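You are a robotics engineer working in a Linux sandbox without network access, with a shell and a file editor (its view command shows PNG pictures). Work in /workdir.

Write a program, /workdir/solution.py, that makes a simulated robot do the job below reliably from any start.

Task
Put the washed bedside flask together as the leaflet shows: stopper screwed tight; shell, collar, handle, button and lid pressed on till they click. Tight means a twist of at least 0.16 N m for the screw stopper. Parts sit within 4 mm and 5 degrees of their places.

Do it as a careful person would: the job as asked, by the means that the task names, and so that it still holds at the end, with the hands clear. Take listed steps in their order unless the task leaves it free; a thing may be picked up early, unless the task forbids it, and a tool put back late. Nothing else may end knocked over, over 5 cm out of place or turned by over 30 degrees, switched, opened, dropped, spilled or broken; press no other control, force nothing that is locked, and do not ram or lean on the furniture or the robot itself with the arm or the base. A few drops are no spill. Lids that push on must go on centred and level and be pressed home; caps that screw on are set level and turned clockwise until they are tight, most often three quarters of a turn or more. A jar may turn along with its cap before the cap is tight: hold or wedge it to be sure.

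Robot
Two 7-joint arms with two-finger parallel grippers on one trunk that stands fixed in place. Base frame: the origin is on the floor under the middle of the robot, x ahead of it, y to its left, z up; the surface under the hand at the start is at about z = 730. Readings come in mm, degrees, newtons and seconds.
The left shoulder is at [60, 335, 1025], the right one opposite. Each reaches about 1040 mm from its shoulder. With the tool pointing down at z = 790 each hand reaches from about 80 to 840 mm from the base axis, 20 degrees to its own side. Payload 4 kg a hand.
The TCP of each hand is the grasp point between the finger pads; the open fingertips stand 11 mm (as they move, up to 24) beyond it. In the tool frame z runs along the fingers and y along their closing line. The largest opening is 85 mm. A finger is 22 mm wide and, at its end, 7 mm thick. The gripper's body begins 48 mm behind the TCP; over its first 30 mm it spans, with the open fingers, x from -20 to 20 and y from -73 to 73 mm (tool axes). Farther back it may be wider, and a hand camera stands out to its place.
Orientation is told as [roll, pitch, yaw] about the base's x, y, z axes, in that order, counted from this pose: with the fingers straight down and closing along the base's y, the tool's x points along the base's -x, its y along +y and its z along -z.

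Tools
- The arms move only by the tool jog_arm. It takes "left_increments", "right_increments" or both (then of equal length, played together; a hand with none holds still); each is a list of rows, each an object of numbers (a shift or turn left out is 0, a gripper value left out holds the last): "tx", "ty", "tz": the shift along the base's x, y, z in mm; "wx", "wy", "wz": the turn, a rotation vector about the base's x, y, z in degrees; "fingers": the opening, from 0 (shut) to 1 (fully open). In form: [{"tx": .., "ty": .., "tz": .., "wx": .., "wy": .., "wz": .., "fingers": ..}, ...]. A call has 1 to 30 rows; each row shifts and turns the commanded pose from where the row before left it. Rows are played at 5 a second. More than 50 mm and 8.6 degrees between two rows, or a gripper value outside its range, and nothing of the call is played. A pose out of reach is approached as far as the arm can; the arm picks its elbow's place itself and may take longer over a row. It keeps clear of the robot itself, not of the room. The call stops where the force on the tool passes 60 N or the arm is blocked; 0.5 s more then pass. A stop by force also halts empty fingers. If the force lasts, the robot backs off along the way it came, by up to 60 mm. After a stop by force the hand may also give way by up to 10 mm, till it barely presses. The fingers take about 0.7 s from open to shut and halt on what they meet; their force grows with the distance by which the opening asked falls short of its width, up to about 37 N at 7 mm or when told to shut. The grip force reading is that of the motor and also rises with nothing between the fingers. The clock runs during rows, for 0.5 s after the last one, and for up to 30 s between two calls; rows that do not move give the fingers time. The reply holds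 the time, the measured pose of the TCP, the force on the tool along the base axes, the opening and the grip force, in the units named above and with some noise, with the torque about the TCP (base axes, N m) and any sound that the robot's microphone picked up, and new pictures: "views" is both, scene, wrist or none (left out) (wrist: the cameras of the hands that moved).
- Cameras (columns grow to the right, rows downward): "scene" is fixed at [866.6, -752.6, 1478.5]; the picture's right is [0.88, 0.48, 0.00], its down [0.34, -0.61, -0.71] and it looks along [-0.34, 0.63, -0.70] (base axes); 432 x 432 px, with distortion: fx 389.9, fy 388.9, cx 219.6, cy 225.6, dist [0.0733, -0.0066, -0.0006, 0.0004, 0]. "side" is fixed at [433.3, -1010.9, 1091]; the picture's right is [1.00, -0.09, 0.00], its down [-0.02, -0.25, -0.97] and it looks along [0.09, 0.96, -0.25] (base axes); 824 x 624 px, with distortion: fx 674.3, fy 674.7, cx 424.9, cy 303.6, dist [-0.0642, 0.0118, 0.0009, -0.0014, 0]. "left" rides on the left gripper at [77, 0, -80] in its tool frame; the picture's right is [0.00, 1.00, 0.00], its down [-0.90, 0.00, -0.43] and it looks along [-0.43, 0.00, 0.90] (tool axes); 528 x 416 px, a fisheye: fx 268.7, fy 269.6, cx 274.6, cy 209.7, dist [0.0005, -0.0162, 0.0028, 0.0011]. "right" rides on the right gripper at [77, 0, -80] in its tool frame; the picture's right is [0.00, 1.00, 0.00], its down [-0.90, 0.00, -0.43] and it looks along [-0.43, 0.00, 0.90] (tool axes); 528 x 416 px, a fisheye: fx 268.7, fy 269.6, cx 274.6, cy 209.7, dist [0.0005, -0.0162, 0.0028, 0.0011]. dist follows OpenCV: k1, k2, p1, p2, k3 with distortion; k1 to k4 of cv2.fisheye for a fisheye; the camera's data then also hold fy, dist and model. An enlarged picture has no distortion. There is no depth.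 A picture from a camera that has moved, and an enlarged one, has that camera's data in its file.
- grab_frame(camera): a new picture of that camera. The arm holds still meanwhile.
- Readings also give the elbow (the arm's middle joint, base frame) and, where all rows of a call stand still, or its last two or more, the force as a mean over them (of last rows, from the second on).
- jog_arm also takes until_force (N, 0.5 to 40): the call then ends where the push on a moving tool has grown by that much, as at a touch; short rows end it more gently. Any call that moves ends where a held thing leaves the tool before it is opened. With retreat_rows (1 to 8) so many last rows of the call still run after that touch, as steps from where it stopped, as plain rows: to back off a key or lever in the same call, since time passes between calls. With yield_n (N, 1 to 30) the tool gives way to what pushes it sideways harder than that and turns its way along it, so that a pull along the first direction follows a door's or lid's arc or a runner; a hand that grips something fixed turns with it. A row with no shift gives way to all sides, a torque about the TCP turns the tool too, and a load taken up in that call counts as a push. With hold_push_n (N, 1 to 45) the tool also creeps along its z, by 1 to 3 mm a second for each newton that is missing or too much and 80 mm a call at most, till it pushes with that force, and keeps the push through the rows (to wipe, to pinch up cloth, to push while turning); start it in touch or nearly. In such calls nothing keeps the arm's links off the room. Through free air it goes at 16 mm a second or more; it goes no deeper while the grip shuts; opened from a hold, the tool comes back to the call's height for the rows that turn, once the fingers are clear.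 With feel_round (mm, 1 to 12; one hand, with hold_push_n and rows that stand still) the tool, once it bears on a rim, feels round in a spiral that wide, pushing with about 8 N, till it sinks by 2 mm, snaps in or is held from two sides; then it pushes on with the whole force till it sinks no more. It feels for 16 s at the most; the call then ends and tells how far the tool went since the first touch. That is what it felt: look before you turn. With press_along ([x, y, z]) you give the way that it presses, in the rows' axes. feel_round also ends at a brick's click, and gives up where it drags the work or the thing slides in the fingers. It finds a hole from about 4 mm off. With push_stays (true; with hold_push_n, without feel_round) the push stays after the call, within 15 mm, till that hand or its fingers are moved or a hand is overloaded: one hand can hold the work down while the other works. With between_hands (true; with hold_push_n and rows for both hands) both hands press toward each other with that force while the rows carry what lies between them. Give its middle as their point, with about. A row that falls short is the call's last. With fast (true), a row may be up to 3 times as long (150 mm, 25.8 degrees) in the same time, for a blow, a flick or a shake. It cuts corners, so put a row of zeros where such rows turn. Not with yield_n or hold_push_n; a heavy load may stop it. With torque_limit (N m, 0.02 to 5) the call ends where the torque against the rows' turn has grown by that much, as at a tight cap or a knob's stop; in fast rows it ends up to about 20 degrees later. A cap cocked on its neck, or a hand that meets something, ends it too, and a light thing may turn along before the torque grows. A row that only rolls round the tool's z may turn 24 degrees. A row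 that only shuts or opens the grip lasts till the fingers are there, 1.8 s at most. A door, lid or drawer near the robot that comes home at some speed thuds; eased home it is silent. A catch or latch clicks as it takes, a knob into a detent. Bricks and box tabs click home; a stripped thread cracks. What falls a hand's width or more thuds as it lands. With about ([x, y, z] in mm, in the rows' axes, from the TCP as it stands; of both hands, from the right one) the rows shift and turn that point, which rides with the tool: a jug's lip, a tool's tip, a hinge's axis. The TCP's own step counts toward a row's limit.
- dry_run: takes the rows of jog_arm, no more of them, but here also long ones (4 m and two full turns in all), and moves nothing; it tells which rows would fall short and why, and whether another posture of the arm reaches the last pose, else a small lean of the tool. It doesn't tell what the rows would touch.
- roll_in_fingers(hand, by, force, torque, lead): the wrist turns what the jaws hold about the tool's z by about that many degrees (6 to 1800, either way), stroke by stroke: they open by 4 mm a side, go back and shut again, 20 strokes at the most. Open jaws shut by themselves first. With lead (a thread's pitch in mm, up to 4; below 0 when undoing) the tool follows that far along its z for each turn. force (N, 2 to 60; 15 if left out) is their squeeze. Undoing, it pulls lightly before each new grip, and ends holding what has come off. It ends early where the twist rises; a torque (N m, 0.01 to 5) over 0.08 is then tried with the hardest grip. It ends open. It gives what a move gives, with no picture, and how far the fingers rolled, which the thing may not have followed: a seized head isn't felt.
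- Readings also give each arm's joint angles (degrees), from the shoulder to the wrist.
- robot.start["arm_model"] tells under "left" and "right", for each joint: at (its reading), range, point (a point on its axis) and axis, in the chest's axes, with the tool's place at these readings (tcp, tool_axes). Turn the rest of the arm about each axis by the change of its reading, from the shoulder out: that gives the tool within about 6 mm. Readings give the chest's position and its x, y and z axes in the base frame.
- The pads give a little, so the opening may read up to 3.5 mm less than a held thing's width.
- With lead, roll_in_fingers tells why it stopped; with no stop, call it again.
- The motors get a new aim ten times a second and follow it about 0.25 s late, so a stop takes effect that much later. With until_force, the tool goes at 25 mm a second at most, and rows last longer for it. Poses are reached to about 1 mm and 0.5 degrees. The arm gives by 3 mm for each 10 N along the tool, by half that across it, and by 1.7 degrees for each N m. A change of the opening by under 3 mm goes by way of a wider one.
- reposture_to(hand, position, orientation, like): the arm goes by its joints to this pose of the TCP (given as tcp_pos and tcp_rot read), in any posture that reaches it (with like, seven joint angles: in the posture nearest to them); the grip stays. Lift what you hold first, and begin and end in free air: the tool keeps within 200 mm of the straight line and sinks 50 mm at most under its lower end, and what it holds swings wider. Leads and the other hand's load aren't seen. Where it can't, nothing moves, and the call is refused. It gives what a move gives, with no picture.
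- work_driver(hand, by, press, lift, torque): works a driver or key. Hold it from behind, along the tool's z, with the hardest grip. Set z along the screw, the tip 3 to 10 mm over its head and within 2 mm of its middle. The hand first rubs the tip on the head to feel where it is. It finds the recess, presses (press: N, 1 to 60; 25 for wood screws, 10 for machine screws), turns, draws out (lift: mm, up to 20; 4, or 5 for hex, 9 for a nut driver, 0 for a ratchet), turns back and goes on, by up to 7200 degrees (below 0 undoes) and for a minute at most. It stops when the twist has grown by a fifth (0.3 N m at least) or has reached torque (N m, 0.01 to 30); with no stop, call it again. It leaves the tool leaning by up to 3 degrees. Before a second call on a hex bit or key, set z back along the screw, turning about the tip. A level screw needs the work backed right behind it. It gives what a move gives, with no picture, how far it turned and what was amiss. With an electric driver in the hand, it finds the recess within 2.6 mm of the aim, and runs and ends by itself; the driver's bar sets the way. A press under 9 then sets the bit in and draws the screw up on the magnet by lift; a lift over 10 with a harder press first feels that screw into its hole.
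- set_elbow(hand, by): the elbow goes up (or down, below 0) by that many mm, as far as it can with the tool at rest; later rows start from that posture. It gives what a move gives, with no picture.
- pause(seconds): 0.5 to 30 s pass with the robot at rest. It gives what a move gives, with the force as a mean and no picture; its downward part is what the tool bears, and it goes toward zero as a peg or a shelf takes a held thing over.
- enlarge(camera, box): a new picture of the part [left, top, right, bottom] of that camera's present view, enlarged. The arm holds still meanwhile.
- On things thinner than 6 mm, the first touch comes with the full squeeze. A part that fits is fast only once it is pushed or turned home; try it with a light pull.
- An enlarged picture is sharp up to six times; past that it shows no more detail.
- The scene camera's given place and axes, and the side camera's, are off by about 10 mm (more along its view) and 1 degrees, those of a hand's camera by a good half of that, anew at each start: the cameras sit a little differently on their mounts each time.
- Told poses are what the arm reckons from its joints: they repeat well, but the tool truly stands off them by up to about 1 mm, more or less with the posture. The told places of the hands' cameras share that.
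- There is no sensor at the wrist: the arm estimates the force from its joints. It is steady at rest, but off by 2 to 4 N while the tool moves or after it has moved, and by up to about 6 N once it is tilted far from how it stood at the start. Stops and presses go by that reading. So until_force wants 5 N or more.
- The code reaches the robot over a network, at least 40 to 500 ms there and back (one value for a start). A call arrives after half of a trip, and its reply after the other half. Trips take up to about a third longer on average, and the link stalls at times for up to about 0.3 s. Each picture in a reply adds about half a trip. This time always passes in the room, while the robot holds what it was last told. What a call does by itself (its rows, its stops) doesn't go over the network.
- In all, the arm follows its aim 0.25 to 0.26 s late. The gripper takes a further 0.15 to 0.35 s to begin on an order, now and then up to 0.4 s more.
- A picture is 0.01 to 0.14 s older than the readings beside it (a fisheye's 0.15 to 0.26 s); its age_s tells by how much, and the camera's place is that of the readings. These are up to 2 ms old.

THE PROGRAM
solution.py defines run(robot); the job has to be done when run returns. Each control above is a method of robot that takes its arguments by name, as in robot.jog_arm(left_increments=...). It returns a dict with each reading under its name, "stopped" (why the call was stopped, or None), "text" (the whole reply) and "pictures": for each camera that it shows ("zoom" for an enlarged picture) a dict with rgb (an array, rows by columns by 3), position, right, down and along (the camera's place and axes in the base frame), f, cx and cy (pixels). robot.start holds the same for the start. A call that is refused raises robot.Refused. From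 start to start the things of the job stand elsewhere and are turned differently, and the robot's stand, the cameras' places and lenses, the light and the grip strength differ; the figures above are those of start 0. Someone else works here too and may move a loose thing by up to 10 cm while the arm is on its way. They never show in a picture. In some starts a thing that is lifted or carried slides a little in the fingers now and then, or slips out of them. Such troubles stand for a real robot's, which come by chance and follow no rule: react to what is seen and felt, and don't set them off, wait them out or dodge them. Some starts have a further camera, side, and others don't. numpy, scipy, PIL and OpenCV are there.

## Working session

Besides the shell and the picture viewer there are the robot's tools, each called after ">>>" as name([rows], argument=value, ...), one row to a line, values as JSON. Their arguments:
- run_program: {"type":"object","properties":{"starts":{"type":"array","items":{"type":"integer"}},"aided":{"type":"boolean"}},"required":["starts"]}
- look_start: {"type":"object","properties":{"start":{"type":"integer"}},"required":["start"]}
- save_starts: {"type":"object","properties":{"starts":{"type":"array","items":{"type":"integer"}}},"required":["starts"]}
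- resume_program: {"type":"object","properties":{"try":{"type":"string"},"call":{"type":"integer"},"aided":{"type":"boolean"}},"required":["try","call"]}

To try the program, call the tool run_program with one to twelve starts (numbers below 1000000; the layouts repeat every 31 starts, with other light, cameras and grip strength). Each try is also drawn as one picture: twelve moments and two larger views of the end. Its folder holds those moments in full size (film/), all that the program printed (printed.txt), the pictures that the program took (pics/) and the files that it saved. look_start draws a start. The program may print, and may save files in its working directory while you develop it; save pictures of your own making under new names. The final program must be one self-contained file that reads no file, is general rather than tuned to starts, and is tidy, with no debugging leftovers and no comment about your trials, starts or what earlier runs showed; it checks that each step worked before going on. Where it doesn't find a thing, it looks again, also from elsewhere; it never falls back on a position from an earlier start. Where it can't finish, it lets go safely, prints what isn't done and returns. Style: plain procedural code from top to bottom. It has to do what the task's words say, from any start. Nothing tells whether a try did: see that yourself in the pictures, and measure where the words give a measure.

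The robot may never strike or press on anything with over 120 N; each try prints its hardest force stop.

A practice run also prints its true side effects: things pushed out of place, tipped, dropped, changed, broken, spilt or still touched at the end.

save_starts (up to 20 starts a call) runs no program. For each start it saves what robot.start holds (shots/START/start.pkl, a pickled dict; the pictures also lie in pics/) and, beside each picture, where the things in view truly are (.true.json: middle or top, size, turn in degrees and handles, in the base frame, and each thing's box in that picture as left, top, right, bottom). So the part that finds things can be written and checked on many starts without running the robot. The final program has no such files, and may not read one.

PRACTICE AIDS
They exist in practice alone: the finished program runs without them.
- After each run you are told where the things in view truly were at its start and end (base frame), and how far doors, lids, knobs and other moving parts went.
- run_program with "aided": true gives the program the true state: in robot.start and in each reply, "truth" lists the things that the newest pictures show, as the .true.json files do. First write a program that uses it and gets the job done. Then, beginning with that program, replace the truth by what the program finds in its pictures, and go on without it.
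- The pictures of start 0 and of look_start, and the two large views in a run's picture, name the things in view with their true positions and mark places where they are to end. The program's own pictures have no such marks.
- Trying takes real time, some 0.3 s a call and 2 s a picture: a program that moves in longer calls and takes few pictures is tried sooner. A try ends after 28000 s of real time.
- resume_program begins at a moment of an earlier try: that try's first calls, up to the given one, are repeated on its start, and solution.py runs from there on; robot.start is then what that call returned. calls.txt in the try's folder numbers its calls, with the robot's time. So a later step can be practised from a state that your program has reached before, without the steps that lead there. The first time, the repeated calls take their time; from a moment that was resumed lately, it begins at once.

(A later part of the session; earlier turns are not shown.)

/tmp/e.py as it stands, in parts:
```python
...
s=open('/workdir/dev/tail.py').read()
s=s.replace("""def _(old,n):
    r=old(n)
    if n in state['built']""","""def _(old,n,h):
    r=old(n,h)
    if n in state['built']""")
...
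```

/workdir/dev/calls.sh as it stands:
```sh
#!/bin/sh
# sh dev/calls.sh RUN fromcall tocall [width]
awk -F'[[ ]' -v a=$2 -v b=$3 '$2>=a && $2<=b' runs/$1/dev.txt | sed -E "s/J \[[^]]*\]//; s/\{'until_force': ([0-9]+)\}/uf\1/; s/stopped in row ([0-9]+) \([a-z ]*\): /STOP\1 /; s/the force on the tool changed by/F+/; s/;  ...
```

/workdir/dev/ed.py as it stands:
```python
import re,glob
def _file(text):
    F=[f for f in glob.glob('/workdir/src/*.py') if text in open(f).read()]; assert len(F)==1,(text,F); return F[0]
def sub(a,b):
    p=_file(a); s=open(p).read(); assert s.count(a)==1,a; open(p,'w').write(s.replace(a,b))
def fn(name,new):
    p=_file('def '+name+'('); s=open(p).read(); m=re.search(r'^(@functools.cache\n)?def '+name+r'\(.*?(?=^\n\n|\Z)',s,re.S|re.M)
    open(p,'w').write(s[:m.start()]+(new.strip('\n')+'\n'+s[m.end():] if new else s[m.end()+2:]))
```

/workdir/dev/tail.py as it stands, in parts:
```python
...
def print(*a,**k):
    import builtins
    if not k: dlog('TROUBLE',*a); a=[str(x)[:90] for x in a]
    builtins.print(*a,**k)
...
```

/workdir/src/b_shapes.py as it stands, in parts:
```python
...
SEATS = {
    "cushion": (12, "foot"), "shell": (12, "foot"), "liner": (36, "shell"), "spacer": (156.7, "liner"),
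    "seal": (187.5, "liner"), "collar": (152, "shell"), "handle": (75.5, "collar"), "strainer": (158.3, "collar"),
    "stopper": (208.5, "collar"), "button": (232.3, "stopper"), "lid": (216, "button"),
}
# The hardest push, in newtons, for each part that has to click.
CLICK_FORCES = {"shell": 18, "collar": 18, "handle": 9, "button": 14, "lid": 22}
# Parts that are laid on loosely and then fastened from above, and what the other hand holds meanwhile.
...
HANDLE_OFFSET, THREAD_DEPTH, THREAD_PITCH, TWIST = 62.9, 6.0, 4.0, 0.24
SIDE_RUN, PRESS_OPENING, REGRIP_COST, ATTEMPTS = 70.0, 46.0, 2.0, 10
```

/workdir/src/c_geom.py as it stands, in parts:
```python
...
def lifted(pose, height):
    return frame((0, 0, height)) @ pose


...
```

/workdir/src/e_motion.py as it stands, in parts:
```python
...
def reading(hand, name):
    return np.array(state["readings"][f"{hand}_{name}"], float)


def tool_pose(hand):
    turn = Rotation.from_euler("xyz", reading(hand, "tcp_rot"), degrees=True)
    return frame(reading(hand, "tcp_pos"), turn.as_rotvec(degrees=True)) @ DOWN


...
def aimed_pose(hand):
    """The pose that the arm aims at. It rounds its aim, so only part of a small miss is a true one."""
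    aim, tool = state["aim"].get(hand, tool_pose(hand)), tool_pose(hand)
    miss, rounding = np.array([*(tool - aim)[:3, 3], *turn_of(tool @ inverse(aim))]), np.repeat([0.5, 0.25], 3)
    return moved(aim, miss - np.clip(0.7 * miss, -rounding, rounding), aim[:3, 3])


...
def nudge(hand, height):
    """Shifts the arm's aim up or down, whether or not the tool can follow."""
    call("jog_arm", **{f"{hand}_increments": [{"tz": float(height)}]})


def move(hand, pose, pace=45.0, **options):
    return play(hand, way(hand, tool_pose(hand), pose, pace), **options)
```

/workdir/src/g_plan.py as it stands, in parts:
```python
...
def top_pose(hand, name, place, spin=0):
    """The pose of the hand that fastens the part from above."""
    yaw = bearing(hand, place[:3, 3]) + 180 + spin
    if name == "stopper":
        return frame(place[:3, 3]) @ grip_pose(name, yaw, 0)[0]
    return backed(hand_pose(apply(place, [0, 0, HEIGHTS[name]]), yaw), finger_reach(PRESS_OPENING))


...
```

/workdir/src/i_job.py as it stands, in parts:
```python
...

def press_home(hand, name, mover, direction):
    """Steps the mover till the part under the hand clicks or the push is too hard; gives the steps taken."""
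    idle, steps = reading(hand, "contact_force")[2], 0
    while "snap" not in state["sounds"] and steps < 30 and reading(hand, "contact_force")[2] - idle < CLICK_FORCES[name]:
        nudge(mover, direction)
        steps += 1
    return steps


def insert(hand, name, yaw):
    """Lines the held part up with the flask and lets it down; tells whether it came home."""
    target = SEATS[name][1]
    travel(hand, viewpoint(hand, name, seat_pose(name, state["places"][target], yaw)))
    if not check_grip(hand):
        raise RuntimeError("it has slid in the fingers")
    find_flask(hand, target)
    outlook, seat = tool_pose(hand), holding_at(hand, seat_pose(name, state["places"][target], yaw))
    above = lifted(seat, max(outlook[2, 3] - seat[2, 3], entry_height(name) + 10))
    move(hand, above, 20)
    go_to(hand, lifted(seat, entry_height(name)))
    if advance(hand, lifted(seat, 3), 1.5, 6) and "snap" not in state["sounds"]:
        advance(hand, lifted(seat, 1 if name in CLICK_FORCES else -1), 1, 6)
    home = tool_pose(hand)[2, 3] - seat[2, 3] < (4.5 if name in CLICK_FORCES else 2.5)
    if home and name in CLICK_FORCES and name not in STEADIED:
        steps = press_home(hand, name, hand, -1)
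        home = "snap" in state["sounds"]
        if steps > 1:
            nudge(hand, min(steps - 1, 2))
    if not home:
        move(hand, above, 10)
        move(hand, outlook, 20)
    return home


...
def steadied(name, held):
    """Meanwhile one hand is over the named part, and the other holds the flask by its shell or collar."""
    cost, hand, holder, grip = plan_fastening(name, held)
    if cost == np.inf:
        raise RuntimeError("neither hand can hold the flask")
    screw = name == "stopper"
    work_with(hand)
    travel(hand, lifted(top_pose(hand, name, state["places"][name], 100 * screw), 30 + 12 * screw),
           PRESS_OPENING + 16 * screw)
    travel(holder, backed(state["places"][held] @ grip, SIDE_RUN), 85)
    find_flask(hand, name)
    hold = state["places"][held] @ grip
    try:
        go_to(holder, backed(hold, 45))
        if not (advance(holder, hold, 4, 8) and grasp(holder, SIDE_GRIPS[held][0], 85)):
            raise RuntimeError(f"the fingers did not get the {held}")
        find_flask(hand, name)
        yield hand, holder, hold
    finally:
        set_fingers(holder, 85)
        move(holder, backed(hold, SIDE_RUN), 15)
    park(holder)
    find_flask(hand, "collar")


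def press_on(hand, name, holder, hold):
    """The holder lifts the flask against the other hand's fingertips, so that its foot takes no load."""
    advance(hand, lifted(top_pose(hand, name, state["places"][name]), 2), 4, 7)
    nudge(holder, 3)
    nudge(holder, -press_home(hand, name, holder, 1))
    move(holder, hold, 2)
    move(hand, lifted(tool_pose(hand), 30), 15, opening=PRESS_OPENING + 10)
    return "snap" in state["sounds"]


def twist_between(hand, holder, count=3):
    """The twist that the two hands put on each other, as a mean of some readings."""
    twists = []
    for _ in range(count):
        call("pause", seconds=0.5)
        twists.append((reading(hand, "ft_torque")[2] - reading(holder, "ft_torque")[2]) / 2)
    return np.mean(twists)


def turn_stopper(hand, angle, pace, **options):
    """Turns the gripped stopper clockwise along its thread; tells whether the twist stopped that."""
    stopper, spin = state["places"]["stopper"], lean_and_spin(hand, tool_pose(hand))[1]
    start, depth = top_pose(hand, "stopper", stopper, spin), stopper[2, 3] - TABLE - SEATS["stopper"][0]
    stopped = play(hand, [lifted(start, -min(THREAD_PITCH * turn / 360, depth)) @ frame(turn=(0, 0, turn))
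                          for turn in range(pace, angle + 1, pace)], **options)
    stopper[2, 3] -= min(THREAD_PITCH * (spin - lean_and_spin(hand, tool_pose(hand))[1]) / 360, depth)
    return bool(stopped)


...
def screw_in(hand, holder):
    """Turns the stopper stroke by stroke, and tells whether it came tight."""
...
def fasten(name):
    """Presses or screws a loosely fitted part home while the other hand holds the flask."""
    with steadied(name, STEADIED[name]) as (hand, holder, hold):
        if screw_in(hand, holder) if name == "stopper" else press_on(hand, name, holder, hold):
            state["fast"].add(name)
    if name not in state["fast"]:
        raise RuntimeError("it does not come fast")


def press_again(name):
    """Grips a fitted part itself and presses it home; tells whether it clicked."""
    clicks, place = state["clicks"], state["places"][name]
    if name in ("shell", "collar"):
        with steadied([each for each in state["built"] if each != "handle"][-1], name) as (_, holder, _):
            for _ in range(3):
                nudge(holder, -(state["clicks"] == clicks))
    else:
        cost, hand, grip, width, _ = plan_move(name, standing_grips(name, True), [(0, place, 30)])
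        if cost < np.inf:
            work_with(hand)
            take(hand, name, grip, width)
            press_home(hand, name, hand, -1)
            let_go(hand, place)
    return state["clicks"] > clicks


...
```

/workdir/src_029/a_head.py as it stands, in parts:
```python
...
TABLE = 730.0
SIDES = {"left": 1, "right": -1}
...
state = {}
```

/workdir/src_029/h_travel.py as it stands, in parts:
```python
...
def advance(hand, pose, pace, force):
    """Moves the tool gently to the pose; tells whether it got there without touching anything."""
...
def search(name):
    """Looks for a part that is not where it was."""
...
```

```bash
cd /workdir && cat > dev/q41.py <<'E'
import re,sys,glob
for d in sorted(glob.glob('runs/0[23][5-90]_start*')):
    try: t=open(d+'/dev.txt').read()
    except: continue
    out=[]
    for name in('collar','lid'):
        m=re.search(r'===== fasten '+name+r'\n(.*?)(=====|END)',t,re.S)
        if not m: continue
        L=m[1].split('\n'); i=[k for k,l in enumerate(L) if "'until_force': 7" in l]
        if not i: continue
        F=lambda l:float(re.search(r' F \[[^,]*,[^,]*, ([^\]]*)\]',l)[1])
        idle=F([l for l in L[:i[0]] if ' jog ' in l][-1]); s=[k for k,l in enumerate(L) if 'snap' in l]
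        z=re.findall(r'z \[([0-9.]+)',m[1])[:2]
        out.append(f"{name} z{z and z[-1]} "+(f"n{s[0]-i[-1]} {max(idle-F(l) for l in L[i[-1]+1:s[0]+1]) if s[0]>i[-1] else 0:.0f}N" if s else 'none'))
    if out: print(d[5:],*out,end=' | ')
E
python dev/q41.py; echo; grep -n "pop" runs/030_start28/dev.txt | cut -c1-60; grep "=====" runs/030_start28/dev.txt | tr '\n' ';'
```

```text
025_start1 collar z883.0 n3 11N | 025_start20 collar z883.0 n3 10N | 025_start5 collar z883.0 n3 11N lid z948.0 n12 16N | 025_start9 collar z883.0 n2 7N | 027_start10 collar z883.0 n3 8N lid z948.0 n12 18N | 027_start11 collar z883.0 n2 8N | 027_start12 collar z883.0 n4 10N lid z948.0 n13 20N | 027_start13 collar z883.0 n3 10N lid z948.0 n0 0N | 027_start15 collar z883.0 n4 10N lid z948.0 n30 19N | 027_start16 collar z883.0 n4 8N | 027_start17 collar z883.0 n4 10N | 028_start11 collar z883.0 n2 8N | 028_start14 collar z883.0 n3 7N lid z947.0 n14 22N | 028_start16 collar z883.0 n3 9N lid z948.0 n16 20N | 028_start18 collar z883.0 n4 9N lid z948.0 n14 19N | 028_start19 collar z883.0 n3 9N lid z948.0 n27 16N | 028_start21 collar z883.0 n2 7N lid z948.0 n13 19N | 028_start22 collar z883.0 n3 10N lid z948.0 n14 18N | 028_start23 collar z883.0 n3 6N | 030_start0 collar z883.0 n3 9N | 030_start11 collar z883.0 n3 8N lid z948.0 n24 18N | 030_start2 collar z883.0 n3 10N lid z948.0 none | 030_start24 collar z883.0 n3 9N | 030_start25 collar z883.0 n3 9N lid z948.0 n11 17N | 030_start26 collar z883.0 n2 7N | 030_start27 collar z883.0 n3 8N | 030_start28 collar z883.0 n3 8N lid z948.0 n12 18N | 030_start29 collar z883.0 n3 7N lid z948.0 n9 17N | 030_start30 collar z883.0 n3 8N lid z948.0 none | 030_start4 collar z883.0 n4 12N lid z948.0 none | 
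326:[290 518s]     jog r 1  [526.0, -158.7, 983.3] [0.0, 0.1
[28 43s] ===== foot;[28 43s] ===== cushion;[44 97s] ===== shell;[52 112s] ===== search shell;[58 120s] ===== shell;[78 153s] ===== liner;[97 198s] ===== spacer;[113 226s] ===== seal;[129 249s] ===== collar;[146 285s] ===== fasten collar;[165 318s] ===== handle;[179 344s] ===== handle;[195 375s] ===== strainer;[212 405s] ===== stopper;[229 433s] ===== fasten stopper;[384 645s] ===== refasten;[398 668s] ===== button;[417 695s] ===== lid;[433 722s] ===== fasten lid;
```

```bash
cd /workdir && sh dev/calls.sh 030_start28 229 398 190 | sed -E 's/\[-?[0-9.]+,-?[0-9.]+,(-?[0-9.]+)\] F/y\1 F/; s/F \[[^]]*\] \[[^]]*\]//; s/ [0-9]+s\]/]/' | awk '/pause/{printf "  p %s %s %s;", $4,$5,$6; next}{printf "\n%s", $0}' | cut -c1-175 | sed -n '8,75p;100,140p'
```

```text
[233] jog l 4 [544.1,-110.4,898.3] y-105.1 F [1.1,-1.8,2.6] Tz -0.13 op 85.3 0.1 
[234] jog l 12 uf8 [528.4,-152.9,896.1] y-105.2 F [1.8,-0.5,3.2] Tz -0.12 op 85.3 0.0 
[235] jog l 3 [528.6,-152.5,896.0] y-104.4 F [1.5,-0.8,3.2] Tz -0.08 op 77.5 37.8 
[236] SIGHT stopper ok 0.79 [ 526.2 -159. 944.5] moved [-0. -0.2 0. ] err [-0.8 -0. 0.5] dyaw 0.0 tilt 0 z [944.0,978.0]
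[237] jog r 7 [526.1,-159.2,982.9] y-59.2 F [-1.0,-1.4,2.2] Tz 0.07 op 62.6 0.1 
[238] jog r 3 [526.1,-159.2,982.6] y-59.3 F [-2.5,-0.9,0.9] Tz -0.11 op 45.6 38.5 
[239] jog r 25 {'torque_limit': 0.24} [525.9,-159.1,982.4] y-81.2 F [0.1,-0.9,1.0] Tz -0.11 op 45.6 39.0 STOP4 the torque grew by the amount asked
[240] jog r 3 [525.9,-159.1,982.4] y-81.2 F [-0.3,-0.6,1.1] Tz -0.14 op 57.5 0.1   p 0.03 -0.09 367.0;  p 0.04 -0.05 367.0;  p 0.01 0.03 367.0;
[244] jog r 3 [525.9,-159.1,982.6] y-81.2 F [-0.4,-0.2,1.0] Tz -0.04 op 45.6 38.4 
[245] jog r 1 [525.9,-159.2,982.6] y-83.8 F [0.2,0.1,-1.2] Tz 0.05 op 45.6 38.1   p -0.04 0.09 370.0;
[247] jog r 1 [526.0,-159.1,982.6] y-86.3 F [0.1,-0.9,-2.1] Tz 0.09 op 45.6 38.2   p -0.12 0.1 372.0;
[249] jog r 1 [526.0,-159.1,982.6] y-89.1 F [-1.5,-1.1,-1.5] Tz 0.06 op 45.6 38.4   p -0.04 -0.06 375.0;
[251] jog r 1 [525.7,-159.1,982.5] y-92.1 F [-2.2,-1.6,-2.4] Tz 0.03 op 45.6 38.3   p -0.12 -0.06 378.0;
[253] jog r 1 [526.1,-158.9,982.6] y-94.9 F [-2.0,-0.3,-1.4] Tz 0.13 op 45.6 37.9   p -0.24 0.21 381.0;
[255] jog r 1 [526.8,-159.0,982.5] y-97.9 F [-2.5,-1.7,-0.3] Tz 0.1 op 45.6 38.1   p -0.2 0.08 384.0;
[257] jog r 1 [526.3,-158.7,982.5] y-100.6 F [-1.4,-0.8,-1.9] Tz 0.12 op 45.6 38.2   p -0.06 -0.03 387.0;
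[259] jog r 1 [526.4,-158.6,982.4] y-103.8 F [-1.9,-2.6,-3.0] Tz -0.02 op 45.6 38.0   p -0.14 0.04 390.0;
[261] jog r 1 [526.6,-158.4,982.6] y-106.8 F [-2.3,-0.3,-3.1] Tz 0.16 op 45.6 38.4   p -0.12 0.04 393.0;
[263] jog r 1 [525.9,-158.9,982.4] y-109.8 F [-2.3,-1.1,-3.2] Tz 0.16 op 45.6 38.2   p -0.23 0.02 396.0;
[265] jog r 1 [526.1,-159.0,982.4] y-112.4 F [-2.1,-1.3,-4.8] Tz 0.03 op 45.6 38.5   p -0.24 -0.02 399.0;
[267] jog r 1 [526.5,-159.1,982.9] y-115.4 F [-2.5,0.1,-3.3] Tz 0.2 op 45.6 37.9   p -0.17 0.2 402.0;  p -0.22 0.09 402.0;  p -0.18 -0.07 402.0;  p 0.01 -0.15 402.0;
[272] jog r 3 [525.6,-159.2,981.4] y-115.4 F [-0.8,-0.8,1.7] Tz 0.14 op 58.5 0.0   p 0.04 0.13 402.0;  p 0.03 0.06 402.0;  p 0.05 0.07 402.0;
[276] jog r 10 [526.7,-158.9,984.4] y-59.2 F [-1.0,-1.3,0.3] Tz -0.04 op 58.5 0.0 
[277] jog r 3 [526.4,-159.2,984.8] y-59.2 F [-1.3,-1.8,0.4] Tz 0.04 op 45.6 38.2 
[278] jog r 25 {'torque_limit': 0.24} [525.5,-158.4,983.2] y175.9 F [-1.2,-1.6,0.6] Tz 0.03 op 45.6 38.4 STOP17 the torque grew by the amount asked
[279] jog r 3 [525.6,-158.4,983.2] y175.9 F [-1.1,-1.5,0.4] Tz 0.11 op 57.5 0.1   p -0.06 0.06 527.0;  p -0.01 0.07 527.0;  p -0.02 -0.02 527.0;
[283] jog r 3 [525.6,-158.4,983.4] y175.9 F [-0.8,-1.5,0.5] Tz -0.09 op 45.6 38.1 
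[284] jog r 1 [525.6,-158.4,983.3] y173.1 F [-1.8,-1.8,5.0] Tz 0.05 op 45.6 38.4   p -0.04 0.02 529.0;
[286] jog r 1 [526.2,-158.6,983.6] y170.1 F [-3.9,-1.8,5.2] Tz -0.03 op 45.6 38.7   p -0.01 -0.07 532.0;
[288] jog r 1 [525.9,-158.6,983.5] y167.2 F [-1.9,-0.5,9.9] Tz 0.12 op 45.6 38.2   p -0.12 0.2 535.0;
[290] jog r 1 [526.0,-158.7,983.3] y164.2 F [-2.9,0.5,13.0] Tz 0.03 op 45.6 38.6 heard: pop  p -0.08 0.07 538.0;
[292] jog r 1 [526.0,-158.5,983.3] y161.1 F [-3.1,-0.5,13.1] Tz 0.15 op 45.6 38.5   p -0.06 -0.01 541.0;
[294] jog r 1 [526.3,-158.5,983.1] y158.1 F [-3.9,-0.3,17.9] Tz 0.01 op 45.6 38.3   p -0.14 -0.21 544.0;
[296] jog r 1 [526.9,-158.2,982.8] y155.4 F [-4.6,-1.3,19.7] Tz 0.11 op 45.6 37.7   p -0.06 -0.07 547.0;
[298] jog r 1 [526.6,-158.3,982.8] y152.6 F [-3.9,0.2,21.6] Tz 0.06 op 45.6 38.8   p -0.14 0.12 550.0;
[300] jog r 1 [526.7,-158.3,982.7] y149.6 F [-3.9,0.5,23.2] Tz 0.12 op 45.6 38.3   p -0.19 -0.02 553.0;
[302] jog r 1 [526.8,-158.3,982.6] y146.9 F [-5.8,-0.2,25.3] Tz 0.01 op 45.6 38.5   p 0.01 -0.05 556.0;
[304] jog r 1 [526.7,-158.1,982.5] y144.0 F [-4.9,-0.5,26.2] Tz 0.25 op 45.6 38.6   p -0.05 0.28 558.0;
[306] jog r 1 [526.9,-158.3,982.5] y140.7 F [-4.4,0.7,28.3] Tz 0.14 op 45.6 38.9   p -0.02 0.12 562.0;  p 0.02 0.1 562.0;  p 0.08 -0.02 562.0;  p -0.22 0.1 562.0;
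[311] jog r 3 [525.9,-158.4,982.7] y140.5 F [0.2,-0.5,1.3] Tz -0.05 op 57.5 0.0   p -0.08 -0.05 562.0;  p -0.13 0.0 562.0;  p -0.13 0.03 562.0;
[315] jog r 23 [525.5,-161.4,965.1] y-59.3 F [1.2,-0.5,2.2] Tz 0.09 op 57.5 0.3 
[316] jog r 4 [525.8,-159.7,979.5] y-59.3 F [-1.1,-1.5,0.2] Tz 0.12 op 57.5 0.1 
[317] jog r 3 [526.2,-159.5,979.8] y-59.3 F [-0.4,-0.8,-0.3] Tz 0.21 op 45.6 38.8 
[318] jog r 25 {'torque_limit': 0.24} [526.3,-159.0,978.6] y100.8 F [1.4,0.1,1.6] Tz -0.11 op 45.6 38.7 
[319] jog r 3 [525.5,-160.0,978.4] y100.8 F [1.3,-0.7,1.4] Tz 0.1 op 57.5 0.0 
[320] jog r 28 [525.7,-159.0,978.5] y-59.5 F [-0.7,-0.9,0.6] Tz 0.09 op 57.5 0.0 
[321] jog r 3 [526.1,-158.8,978.8] y-59.5 F [-0.4,-0.5,1.9] Tz -0.01 op 45.6 38.3 
[322] jog r 25 {'torque_limit': 0.24} [526.1,-158.6,978.3] y-106.5 F [-1.0,-1.8,1.3] Tz -0.16 op 45.6 38.5 STOP8 the torque grew by the amount asked
[323] jog r 3 [526.2,-158.6,978.4] y-106.5 F [-1.7,-1.3,1.3] Tz -0.01 op 57.5 0.0   p 0.16 0.0 449.0;  p 0.18 0.01 449.0;  p 0.17 0.01 449.0;
[327] jog r 3 [526.2,-158.6,978.5] y-106.5 F [-1.9,-1.5,1.9] Tz -0.01 op 45.6 38.6 
[328] jog r 1 [526.2,-158.7,978.4] y-109.7 F [-1.4,0.0,0.9] Tz 0.14 op 45.6 39.0   p 0.16 0.14 452.0;
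[330] jog r 1 [526.2,-158.6,978.4] y-112.6 F [-0.7,0.2,2.0] Tz 0.01 op 45.6 38.3   p 0.14 -0.04 454.0;
[332] jog r 1 [526.2,-158.6,978.3] y-115.7 F [-0.2,-1.2,0.4] Tz -0.03 op 45.6 38.5   p 0.17 -0.02 458.0;
[334] jog r 1 [526.4,-158.9,978.2] y-118.6 F [-1.6,0.6,1.1] Tz 0.17 op 45.6 38.7   p 0.16 0.15 461.0;
[336] jog r 1 [526.3,-158.8,978.2] y-121.6 F [-1.0,1.0,1.1] Tz 0.08 op 45.6 38.4   p 0.14 0.05 464.0;
[338] jog r 1 [526.4,-159.0,978.2] y-124.5 F [-1.2,1.6,1.5] Tz 0.09 op 45.6 38.2   p 0.17 0.07 466.0;
[340] jog r 1 [526.4,-158.8,978.1] y-127.6 F [-1.2,0.1,3.1] Tz 0.44 op 45.6 38.9   p 0.15 0.39 470.0;
[342] jog r 1 [526.3,-158.9,978.1] y-130.3 F [-0.8,1.7,3.7] Tz 0.17 op 45.6 38.6   p 0.15 0.21 473.0;
[344] jog r 1 [526.3,-158.8,978.0] y-133.1 F [-1.0,0.7,4.3] Tz -0.11 op 45.6 39.3   p 0.18 -0.09 475.0;
[346] jog r 1 [526.3,-158.7,978.0] y-136.2 F [-1.7,-0.3,4.2] Tz 0.09 op 45.6 38.7   p 0.23 0.07 478.0;
[348] jog r 1 [526.2,-158.9,977.9] y-139.2 F [0.1,0.7,4.0] Tz -0.04 op 45.6 38.8   p 0.09 -0.09 481.0;
[350] jog r 1 [526.3,-159.1,977.9] y-142.2 F [-1.5,2.0,3.9] Tz -0.01 op 45.6 38.8   p 0.09 0.01 484.0;  p 0.09 0.02 484.0;  p 0.09 0.0 484.0;  p 0.09 0.0 484.0;
[355] jog r 3 [526.3,-159.2,977.5] y-142.2 F [-0.9,0.0,0.8] Tz 0.02 op 57.5 0.0   p 0.09 0.04 485.0;  p 0.1 0.04 485.0;  p 0.07 0.02 485.0;
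[359] jog r 13 [526.2,-160.2,977.4] y-59.5 F [-0.8,-0.6,1.3] Tz 0.08 op 57.5 0.0 
[360] jog r 3 [526.3,-159.4,977.8] y-59.5 F [0.2,-0.5,1.0] Tz 0.05 op 45.6 38.8 
[361] jog r 25 {'torque_limit': 0.24} [526.3,-158.7,977.2] y-94.5 F [0.0,-1.0,1.4] Tz -0.17 op 45.6 38.5 STOP6 the torque grew by the amount asked
[362] jog r 3 [526.3,-158.8,977.3] y-94.1 F [-1.0,-1.0,1.4] Tz 0.08 op 58.5 0.1   p -0.08 0.13 519.0;  p -0.07 0.15 519.0;  p -0.1 0.13 519.0;
[366] jog r 3 [526.2,-158.7,977.4] y-94.0 F [-0.6,-0.5,1.1] Tz 0.16 op 45.6 38.9 
[396] jog l 5 [527.9,-82.2,877.1] y-90.0 F [1.8,-3.2,3.2] Tz -0.33 op 84.7 0.0 
[397] jog l 16 [450.3,450.0,1060.0] y-60.4 F [-1.3,-0.4,1.1] Tz -0.11 op 84.7 0.1 
[398] SIGHT collar ok 0.78 [ 526.8 -159.7 882. ] moved [-0. -0.1 0. ] err [ 0. -0.7 -0.2] dyaw -0.2 tilt 0 z [882.0,946.0]
[398] ===== button
[398] PLAN button 0.0 right tilt 0.0 goal [ 526.8 -159.7 962.3] -15.0
```

```bash
cd /workdir && cp -r src src_030 && cat > v/e.py <<'E'
exec(open('dev/ed.py').read())
sub('''    start, depth = top_pose(hand, "stopper", stopper, spin), stopper[2, 3] - TABLE - SEATS["stopper"][0]''','''    start, depth = aimed_pose(hand), stopper[2, 3] - TABLE - SEATS["stopper"][0]''')
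fn('press_home','''def press_home(hand, name):
    """Steps the hand down till its part clicks or the push is too hard; gives the steps taken."""
    idle, steps = reading(hand, "contact_force")[2], 0
    while "snap" not in state["sounds"] and steps < 30 and reading(hand, "contact_force")[2] - idle < CLICK_FORCES[name]:
        nudge(hand, -1)
        steps += 1
    return steps
''')
sub('press_home(hand, name, hand, -1)\n        home','press_home(hand, name)\n        home')
sub('press_home(hand, name, hand, -1)','press_home(hand, name)')
fn('press_on','''def press_on(hand, name, holder, hold):
    """Presses with the fingertips while the holder bears most of the load, so that the foot takes little."""
    def forces():
        return np.array([reading(hand, "contact_force")[2], -reading(holder, "contact_force")[2]])

    advance(hand, lifted(top_pose(hand, name, state["places"][name]), 2), 4, 7)
    idle, raised = forces(), dict.fromkeys(SIDES, 0)
    for _ in range(40):
        push, load = forces() - idle
        if "snap" in state["sounds"] or push > CLICK_FORCES[name]:
            break
        mover, step = (holder, 1) if load < HOLDER_LOAD - 2 else (holder, -1) if load > HOLDER_LOAD + 2 else (hand, -1)
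        nudge(mover, step)
        raised[mover] += step
    for mover in hand, holder:
        nudge(mover, -raised[mover])
    move(hand, lifted(tool_pose(hand), 30), 15, opening=PRESS_OPENING + 10)
    return "snap" in state["sounds"]
''')
sub('press_on(hand, name, holder, hold):\n    """','press_on(hand, name, holder):\n    """')
sub('''as (hand, holder, hold):
        if screw_in(hand, holder) if name == "stopper" else press_on(hand, name, holder, hold):''','''as (hand, holder):
        if screw_in(hand, holder) if name == "stopper" else press_on(hand, name, holder):''')
sub('yield hand, holder, hold','yield hand, holder')
sub('as (_, holder, _):','as (_, holder):')
sub('SIDE_RUN, PRESS_OPENING, REGRIP_COST, ATTEMPTS = 70.0, 46.0, 2.0, 10','SIDE_RUN, PRESS_OPENING, HOLDER_LOAD, REGRIP_COST, ATTEMPTS = 70.0, 46.0, 12.0, 2.0, 10')
sub('"lid": 22}','"lid": 26}')
E
python v/e.py; grep -n "hold)" src/i_job.py; sh dev/calls.sh 030_start28 384 395 130 | grep -E "snap|TROUBLE|====="; sh dev/calls.sh 030_start24 0 900 150 | grep -n "handle" | head -20 | cut -c1-170
```

```text
[384 645s] TROUBLE turned 525.0
[384 645s] ===== refasten
[384 645s] TROUBLE POP
[390 658s] jog l 3 [526.2,-150.5,859.5] [0.8,-75.1,-92.0] F [-0.2,-1.5,3.4] Tz 0.01 op 70.7 38.9 heard: snap
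28:[26 43s] FITS handle [(310,-92,1.0,0.51),(310,-92,1.0,0.51),(373,-445,1.0,0.09),(487,-440,1.0,0.08)]
42:[26 43s] FOUND handle [310.2 -92.1] 70.0
191:[160 321s] ===== handle
192:[160 321s] PLAN handle 1.6 left tilt 20.0 goal [464. 36.5 730. ] 90.0
195:[163 330s] SIGHT handle ok 0.76 [309.5 -93.5 730. ] moved [-0.7 -1.4 0. ] err [-0.5 -1.5 0.2] dyaw 0.3 tilt 0 z [730.0,847.0]
200:[168 337s] TROUBLE handle: STOP7 the held thing left the tool
201:[168 337s] ===== search handle
206:[175 348s] INSPECT handle 0.15 [323.7 -91.4 753.8] axis [ 0.8 -0.6 0. ] [0.12,0.1,0.11,0.12,0.15,0.09,0.09,0.11,0.09,0.14] err [198.7 325.6 744.8] dya
210:[181 363s] FITS handle [(226,35,1.0,0.26),(227,-286,0.0,0.25),(227,71,0.0,0.24),(227,-330,0.0,0.23)]
215:[188 410s] INSPECT handle 0.28 [228.2 26.3 750.5] axis [ 0. 1. -0.] [0.13,0.22,0.22,0.16,0.28,0.23,0.22,0.23,0.23,0.12] err [103.2 443.3 741.5] dyaw -
221:[196 430s] INSPECT handle 0.35 [ 226.5 -301.6 755.1] axis [-0. 1. 0.] [0.18,0.25,0.3,0.32,0.35,0.19,0.19,0.16,0.16,0.14] err [101.5 115.4 746.1] dyaw 
227:[204 450s] INSPECT handle 0.25 [210. 92. 738.9] axis [ 0. -1. -0.] [0.11,0.21,0.21,0.21,0.21,0.23,0.25,0.25,0.22,0.11] err [ 85. 509. 729.9] dyaw -156
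240:[224 498s] FITS handle [(228,-364,0.0,0.23),(581,-478,0.0,0.15),(558,602,0.0,0.14),(563,-508,0.0,0.13)]
246:[232 544s] INSPECT handle 0.26 [ 209.4 -373.4 733.6] axis [ 0. -1. 0.] [0.09,0.1,0.15,0.09,0.15,0.22,0.26,0.24,0.22,0.07] err [ 84.4 43.6 724.6] dyaw 
251:[239 560s] INSPECT handle 0.24 [ 591.9 -478.6 739.5] axis [ 0. -1. -0.] [0.1,0.21,0.24,0.22,0.21,0.24,0.29,0.3,0.31,0.13] err [466.9 -61.6 730.5] dyaw
254:[242 568s] INSPECT handle 0.07 [552. 616.7 788.2] axis [0. 0. 1.] [0.25,0.11,0.28,0.12,0.26,0.19,0.2,0.17,0.18,0.13] err [ 427. 1033.7 779.2] dyaw -97
259:[249 581s] INSPECT handle 0.22 [ 574.5 -488.7 754.7] axis [-0. 1. -0.] [0.12,0.28,0.27,0.39,0.27,0.14,0.14,0.16,0.24,0.11] err [449.5 -71.7 745.7] dya
260:[249 581s] ===== handle
261:[249 581s] PLAN handle 3.3 right tilt 45.0 goal [392. 132.5 730. ] -45.0
264:[252 594s] SIGHT handle ok 0.49 [ 221.1 -365. 753.2] moved [-5.5 -5.2 0. ] err [101.6 109.9 746.1] dyaw 107.6 tilt 90 z [0.0,18.0]
```

```bash
cd /workdir && sh dev/calls.sh 030_start24 160 172 170; echo; sh dev/calls.sh 030_start0 150 900 170 | grep -E "handle|heard|left the" | head -24 | grep -v FITS; echo;  sh dev/calls.sh 030_start8 150 900 170 | grep -E -A7 "left the tool" | head -12; grep -h "left the tool" -B4 runs/030_start{28,30,0,2,8}/dev.txt | grep -E "left the tool" -B1 | grep -v "row 1 " | sed -E 's/J \[[^]]*\]//; s/; the comm.*//; s/ +/ /g; s/, /,/g; s/stopped in row/row/; s/\(.*tool//' | cut -c1-130 | head -40
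```

```text
[160 321s] SIGHT collar ok 0.76 [ 400.1 -107.5 882. ] moved [ 0.6 -0.1 0. ] err [ 0.2 0.5 -0.2] dyaw 0.6 tilt 0 z [882.0,946.0]
[160 321s] ===== handle
[160 321s] PLAN handle 1.6 left tilt 20.0 goal [464. 36.5 730. ] 90.0
[161 325s] jog r 11 [450.1,-450.4,1060.0] [-0.1,0.1,163.6] F [-0.5,-0.8,1.3] Tz 0.02 op 56.4 0.0 
[162 330s] jog l 20 [307.6,-89.4,895.4] [-0.1,20.0,159.8] F [-1.0,0.4,0.1] Tz -0.07 op 62.4 0.1 
[163 330s] SIGHT handle ok 0.76 [309.5 -93.5 730. ] moved [-0.7 -1.4 0. ] err [-0.5 -1.5 0.2] dyaw 0.3 tilt 0 z [730.0,847.0]
[164 331s] jog l 3 [308.0,-91.1,878.8] [0.0,20.0,159.3] F [0.5,1.9,-0.7] Tz -0.29 op 62.4 0.0 
[165 333s] jog l 4 uf10 [308.2,-90.7,862.2] [-0.1,20.0,159.3] F [0.2,1.2,0.1] Tz 0.0 op 62.4 0.0 
[166 334s] jog l 3 [308.1,-90.7,862.4] [-0.1,20.0,159.3] F [0.0,1.7,0.6] Tz -0.01 op 46.4 40.6 
[168 337s] jog l 21 [307.1,-91.1,1080.8] [0.3,20.5,159.3] F [0.1,1.9,2.3] Tz -0.47 op 28.4 0.1 heard: thud,thud STOP7 the held thing left the tool
[168 337s] TROUBLE handle: STOP7 the held thing left the tool
[168 337s] ===== search handle
[169 339s] jog l 10 [301.1,-83.6,943.9] [5.1,0.8,-160.3] F [-0.3,0.9,0.9] Tz -0.12 op 84.8 0.1 heard: thud
[171 343s] jog l 13 [301.0,-83.7,943.8] [0.1,5.1,119.8] F [-0.1,1.0,-1.2] Tz -0.23 op 84.8 0.0 

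[226 474s] jog r 1 [527.1,-52.6,863.1] [0.3,-74.8,87.4] F [3.7,-1.8,-9.9] Tz 0.53 op 71.5 36.5 heard: snap
[233 484s] ===== handle
[233 484s] PLAN handle 2.6 right tilt 40.0 goal [ 513.8 -103.8 805.5] -101.0
[236 491s] SIGHT handle ok 0.84 [ 770.9 -330.7 730. ] moved [-1.6 -0.6 0. ] err [-0.1 -1.7 0.2] dyaw -0.2 tilt 0 z [730.0,847.0]
[244 506s] GRIP handle SLID [0.59,0.62,0.62,0.57] d [-0.8 0.1 6.8] 1.7 err [ 1.6 -1.5 -4. ] dyaw -0.5 tilt 3 z [845.0,965.0]
[244 506s] TROUBLE handle: it has slid in the fingers
[248 516s] GRIP handle firm [0.7,0.58,0.58,0.46] d [ 2.2 -0.1 4.9] 2.2 err [ 0. -2.3 -5.8] dyaw -0.1 tilt 2 z [763.0,882.0]
[252 524s] ===== handle
[252 524s] PLAN handle 2.5 right tilt 40.0 goal [ 513.8 -103.8 805.5] -101.0
[254 526s] SIGHT handle ok 0.84 [ 770.9 -330.9 730. ] moved [-0. -0.2 0. ] err [-0.1 -0.9 0.2] dyaw 0.6 tilt 0 z [730.0,847.0]
[262 540s] GRIP handle SLID [0.66,0.67,0.71,0.62] d [10.3 -0.8 5.6] 6.0 err [1.9 6.1 1.8] dyaw -0.3 tilt 1 z [848.0,966.0]
[262 540s] TROUBLE handle: it has slid in the fingers
[265 549s] GRIP handle firm [0.72,0.75,0.74,0.7,0.55] d [-0. -0.4 -0. ] 0.0 err [ 3.5 -5.6 1.5] dyaw -0.3 tilt 6 z [756.0,878.0]
[270 559s] ===== handle
[270 559s] PLAN handle 2.4 right tilt 40.0 goal [ 513.8 -103.8 805.5] -101.0
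[273 562s] SIGHT handle ok 0.84 [ 767.1 -321.5 730. ] moved [-3.7 9.4 0. ] err [ 0.1 -1.5 0.2] dyaw 0.4 tilt 0 z [730.0,847.0]
[278 569s] jog r 30 [749.4,-310.1,958.8] [4.7,35.6,124.1] F [-0.2,-0.3,-1.3] Tz -0.06 op 0.0 29.3 STOP7 the held thing left the tool
[278 569s] TROUBLE handle: STOP7 the held thing left the tool
[278 569s] ===== search handle
[285 580s] INSPECT handle 0.16 [ 757.2 -289.8 744.6] axis [-0.2 1. 0.1] [0.13,0.1,0.13,0.12,0.1,0.15,0.17,0.14,0.17,0.1] err [-44.8 -28.8 5.6] dyaw -178.8 tilt 90 z [730.
[298 634s] INSPECT handle 0.74 [ 802.6 -261. 739.2] axis [-0.1 1. -0. ] [0.21,0.24,0.31,0.25,0.24,0.42,0.74,0.34,0.65,0.19] err [ 0.6 -0. 0.2] dyaw 0.2 tilt 90 z [730.0,7
[298 634s] ===== handle
[298 634s] PLAN handle inf None

[181 353s] jog r 26 [801.2,-285.2,957.6] [-0.3,30.3,-174.8] F [-1.6,2.7,0.9] Tz -0.06 op 0.0 23.5 STOP8 the held thing left the tool
[181 353s] TROUBLE collar: STOP8 the held thing left the tool
[181 353s] ===== search collar
[182 357s] jog r 14 [756.1,-292.3,899.3] [19.6,3.3,-95.5] F [-1.7,0.7,-0.8] Tz -0.08 op 85.2 0.1 
[184 360s] jog r 14 [755.0,-287.9,902.2] [0.0,19.8,-175.8] F [-1.1,0.8,0.9] Tz 0.15 op 85.2 0.0 
[186 364s] jog r 14 [754.7,-287.7,902.3] [-19.5,3.4,103.4] F [-0.8,1.2,-0.5] Tz -0.08 op 85.2 0.1 
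[187 364s] INSPECT collar 0.02 [ 785.2 -294.8 761.8] axis [0. 0. 1.] [0.07,0.07,0.07,0.07] err [ -64.4 -155.9 -0.2] dyaw 106.2 tilt 180 z [730.0,794.0]
[188 372s] jog r 6 [702.0,-291.6,1016.0] [-19.9,3.4,103.4] F [-0.9,0.8,1.1] Tz -0.23 op 85.2 0.1 
[190 375s] jog r 13 [702.5,-291.6,1015.3] [-0.2,20.0,-176.1] F [-0.7,-0.1,0.4] Tz 0.06 op 85.2 0.0 
[50 110s] jog l 3 [578.5,203.3,868.0] [0.2,10.0,-119.8] F [0.5,1.3,1.3] Tz -0.16 op 71.7 38.2 
[52 112s] jog l 23 [579.3,203.7,1052.0] [0.7,10.1,-119.8] F [-0.5,0.9,1.6] Tz -0.15 op 59.2 0.1 row 7 
[52 112s] TROUBLE shell: row 7 
--
[47 114s] jog r 3 [493.2,54.5,768.3] [0.0,20.1,-60.1] F [0.6,-1.5,0.1] Tz -0.02 op 41.2 14.9 
[49 117s] jog r 18 [524.2,-78.5,952.6] [0.2,19.7,-72.7] F [0.6,-0.8,-0.7] Tz 0.0 op 37.2 0.2 heard: thud row 11 
[49 117s] TROUBLE cushion: row 11 
--
[156 347s] jog l 3 [637.8,143.7,890.2] [-0.2,9.8,104.8] F [-1.5,0.0,2.0] Tz 0.03 op 38.0 36.7 
[158 349s] jog l 12 [632.7,136.4,1032.5] [-0.3,10.2,104.3] F [-0.6,-2.9,3.2] Tz -0.03 op 25.2 0.1 row 7 
[158 349s] TROUBLE liner: row 7 
--
[44 107s] jog r 3 [765.0,-93.9,769.1] [0.1,19.9,165.1] F [-0.3,-0.7,0.5] Tz 0.0 op 41.6 17.5 
[46 112s] jog r 20 [470.9,-28.0,903.8] [0.7,19.5,165.3] F [0.3,0.8,-4.7] Tz -0.01 op 37.2 0.1 heard: thud row 17 
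[46 112s] TROUBLE cushion: row 17 
--
[276 567s] jog r 3 [766.0,-318.9,863.7] [-0.2,40.2,113.1] F [1.9,0.6,-0.5] Tz -0.17 op 17.9 36.6 
[278 569s] jog r 30 [749.4,-310.1,958.8] [4.7,35.6,124.1] F [-0.2,-0.3,-1.3] Tz -0.06 op 0.0 29.3 row 7 
[278 569s] TROUBLE handle: row 7 
--
[33 85s] jog l 3 [672.7,103.5,761.8] [0.0,-0.2,-120.0] F [1.0,-0.1,-0.2] Tz -0.05 op 65.2 29.5 
[35 88s] jog l 20 [521.3,61.5,946.8] [0.1,-0.5,-129.5] F [-0.5,-0.9,2.0] Tz 0.06 op 11.5 2.4 heard: thud row 12 
[35 88s] TROUBLE foot: row 12 
--
[151 324s] jog l 3 [520.8,278.6,766.2] [0.0,0.0,104.9] F [1.0,0.9,-0.4] Tz 0.04 op 41.6 15.1 
[153 327s] jog l 19 [486.4,187.5,951.6] [-0.2,0.1,90.7] F [-0.1,-1.8,0.5] Tz 0.06 op 40.0 0.0 heard: thud row 10 
[153 327s] TROUBLE cushion: row 10 
--
[924 1554s] jog r 1 [440.1,56.8,903.7] [2.1,-86.2,92.8] F [-0.3,-0.7,-16.8] Tz -0.6 op 77.6 30.0 heard: snap
--
[99 200s] jog r 3 [404.3,118.3,890.0] [0.1,-0.2,135.0] F [-0.1,-0.5,0.5] Tz 0.29 op 37.2 29.0 
[101 202s] jog r 14 [400.5,100.5,1042.0] [-0.2,-0.3,133.2] F [-0.5,-1.2,2.8] Tz -0.06 op 24.4 0.0 row 7 
[101 202s] TROUBLE liner: row 7 
--
[179 351s] jog r 3 [856.9,-321.0,801.0] [-0.1,30.0,-170.8] F [-2.8,0.2,1.6] Tz 0.04 op 57.6 28.5 
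[181 353s] jog r 26 [801.2,-285.2,957.6] [-0.3,30.3,-174.8] F [-1.6,2.7,0.9] Tz -0.06 op 0.0 23.5 row 8 
[181 353s] TROUBLE collar: row 8 
```

View /workdir/runs/030_start24/film.png

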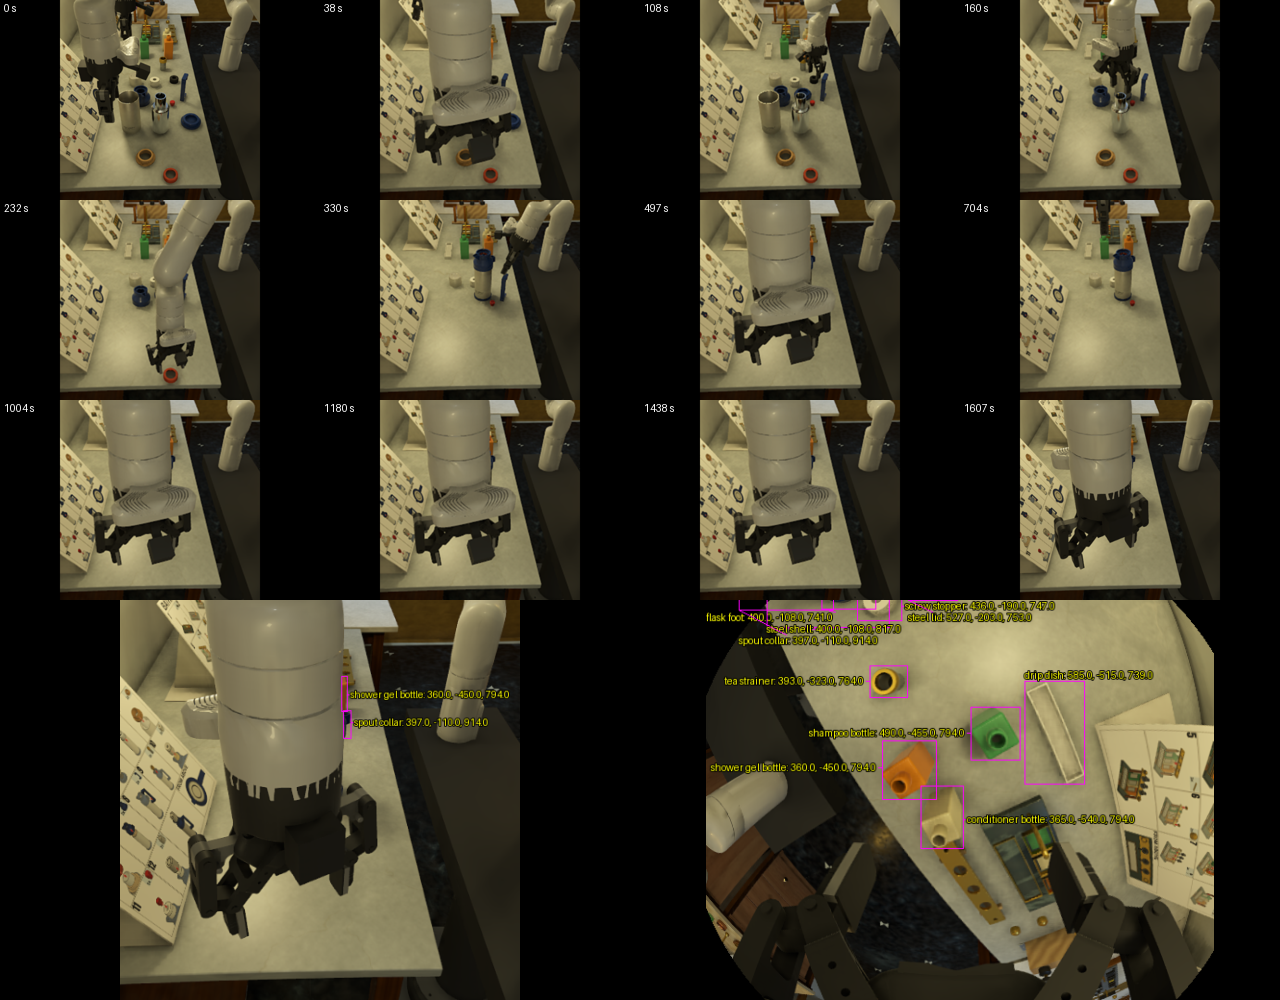

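```bash
cd /workdir
sh dev/calls.sh 030_start8 187 275 170 | grep -v FITS | awk '/=====|INSPECT|PLAN|SIGHT|GRIP|TROUBLE|uf10|heard/' | head -24; sh dev/calls.sh 030_start8 187 275 170 | grep -A1 uf10 | tail -3
```

```text
[187 364s] INSPECT collar 0.02 [ 785.2 -294.8 761.8] axis [0. 0. 1.] [0.07,0.07,0.07,0.07] err [ -64.4 -155.9 -0.2] dyaw 106.2 tilt 180 z [730.0,794.0]
[199 405s] INSPECT collar 0.61 [ 854.4 -137.2 761.8] axis [ 0. 0. -1.] [0.28,0.26,0.3,0.61] err [-0.6 -0.2 -0.2] dyaw 0.6 tilt 180 z [730.0,794.0]
[199 405s] ===== collar
[199 405s] PLAN collar 7.7 right tilt -35.0 goal [498.3 58.3 775.2] -16.0
[202 418s] SIGHT collar ok 0.53 [ 854.2 -137.8 793.6] moved [-0.2 -0.6 0. ] err [-0.7 -0.7 -0.2] dyaw 0.9 tilt 180 z [730.0,794.0]
[204 422s] jog r 8 uf10 [852.2,-140.0,782.9] [0.0,35.1,-138.3] F [-2.7,1.8,-0.2] Tz -0.34 op 85.2 0.1 
[208 430s] GRIP collar firm [0.76,0.73,0.73,0.58,0.49] d [0.9 0.3 0.7] 0.0 err [-0.1 -0.1 -0.2] dyaw 6.0 tilt 106 z [735.0,862.0]
[212 437s] ===== search collar
[220 453s] INSPECT collar 0.12 [528.7 49.1 769.4] axis [-0.7 -0.7 -0.3] [0.06,0.1,0.12,0.11] err [-60. -7. 1.1] dyaw -15.5 tilt 106 z [697.0,832.0]
[233 501s] INSPECT collar 0.41 [585.9 55.6 767.6] axis [ 0. -1. -0.3] [0.19,0.39,0.41,0.21] err [-1.1 0.2 0.8] dyaw -0.7 tilt 106 z [697.0,832.0]
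[239 515s] INSPECT collar 0.12 [635.6 41.4 761.8] axis [0. 0. 1.] [0.12,0.11,0.12,0.13] err [ 42.1 -14.7 -3.2] dyaw 169.9 tilt 106 z [697.0,832.0]
[267 600s] INSPECT collar 0.12 [ 456.6 -317.3 761.8] axis [0. 0. 1.] [0.12,0.15,0.15,0.13] err [-134.1 -369.9 -3.2] dyaw 89.6 tilt 106 z [697.0,832.0]
[273 614s] INSPECT collar 0.15 [ 509.5 -373. 761.8] axis [0. 0. 1.] [0.15,0.13,0.13,0.11] err [ -79.1 -432.2 -3.2] dyaw -77.9 tilt 106 z [697.0,832.0]
[273 614s] ===== collar
[273 614s] PLAN collar 4.3 right tilt 65.0 goal [545.6 -24.2 730. ] -0.0
[275 626s] SIGHT collar ok 0.66 [586.5 85.8 776.1] moved [ 1.6 -0.5 0. ] err [ 0.2 -0.2 0.6] dyaw 0.6 tilt 106 z [697.0,832.0]
[204 422s] jog r 8 uf10 [852.2,-140.0,782.9] [0.0,35.1,-138.3] F [-2.7,1.8,-0.2] Tz -0.34 op 85.2 0.1 
[205 424s] jog r 3 [852.3,-140.0,783.4] [0.0,35.1,-138.3] F [-2.7,1.5,-0.4] Tz -0.28 op 78.0 28.5 
```

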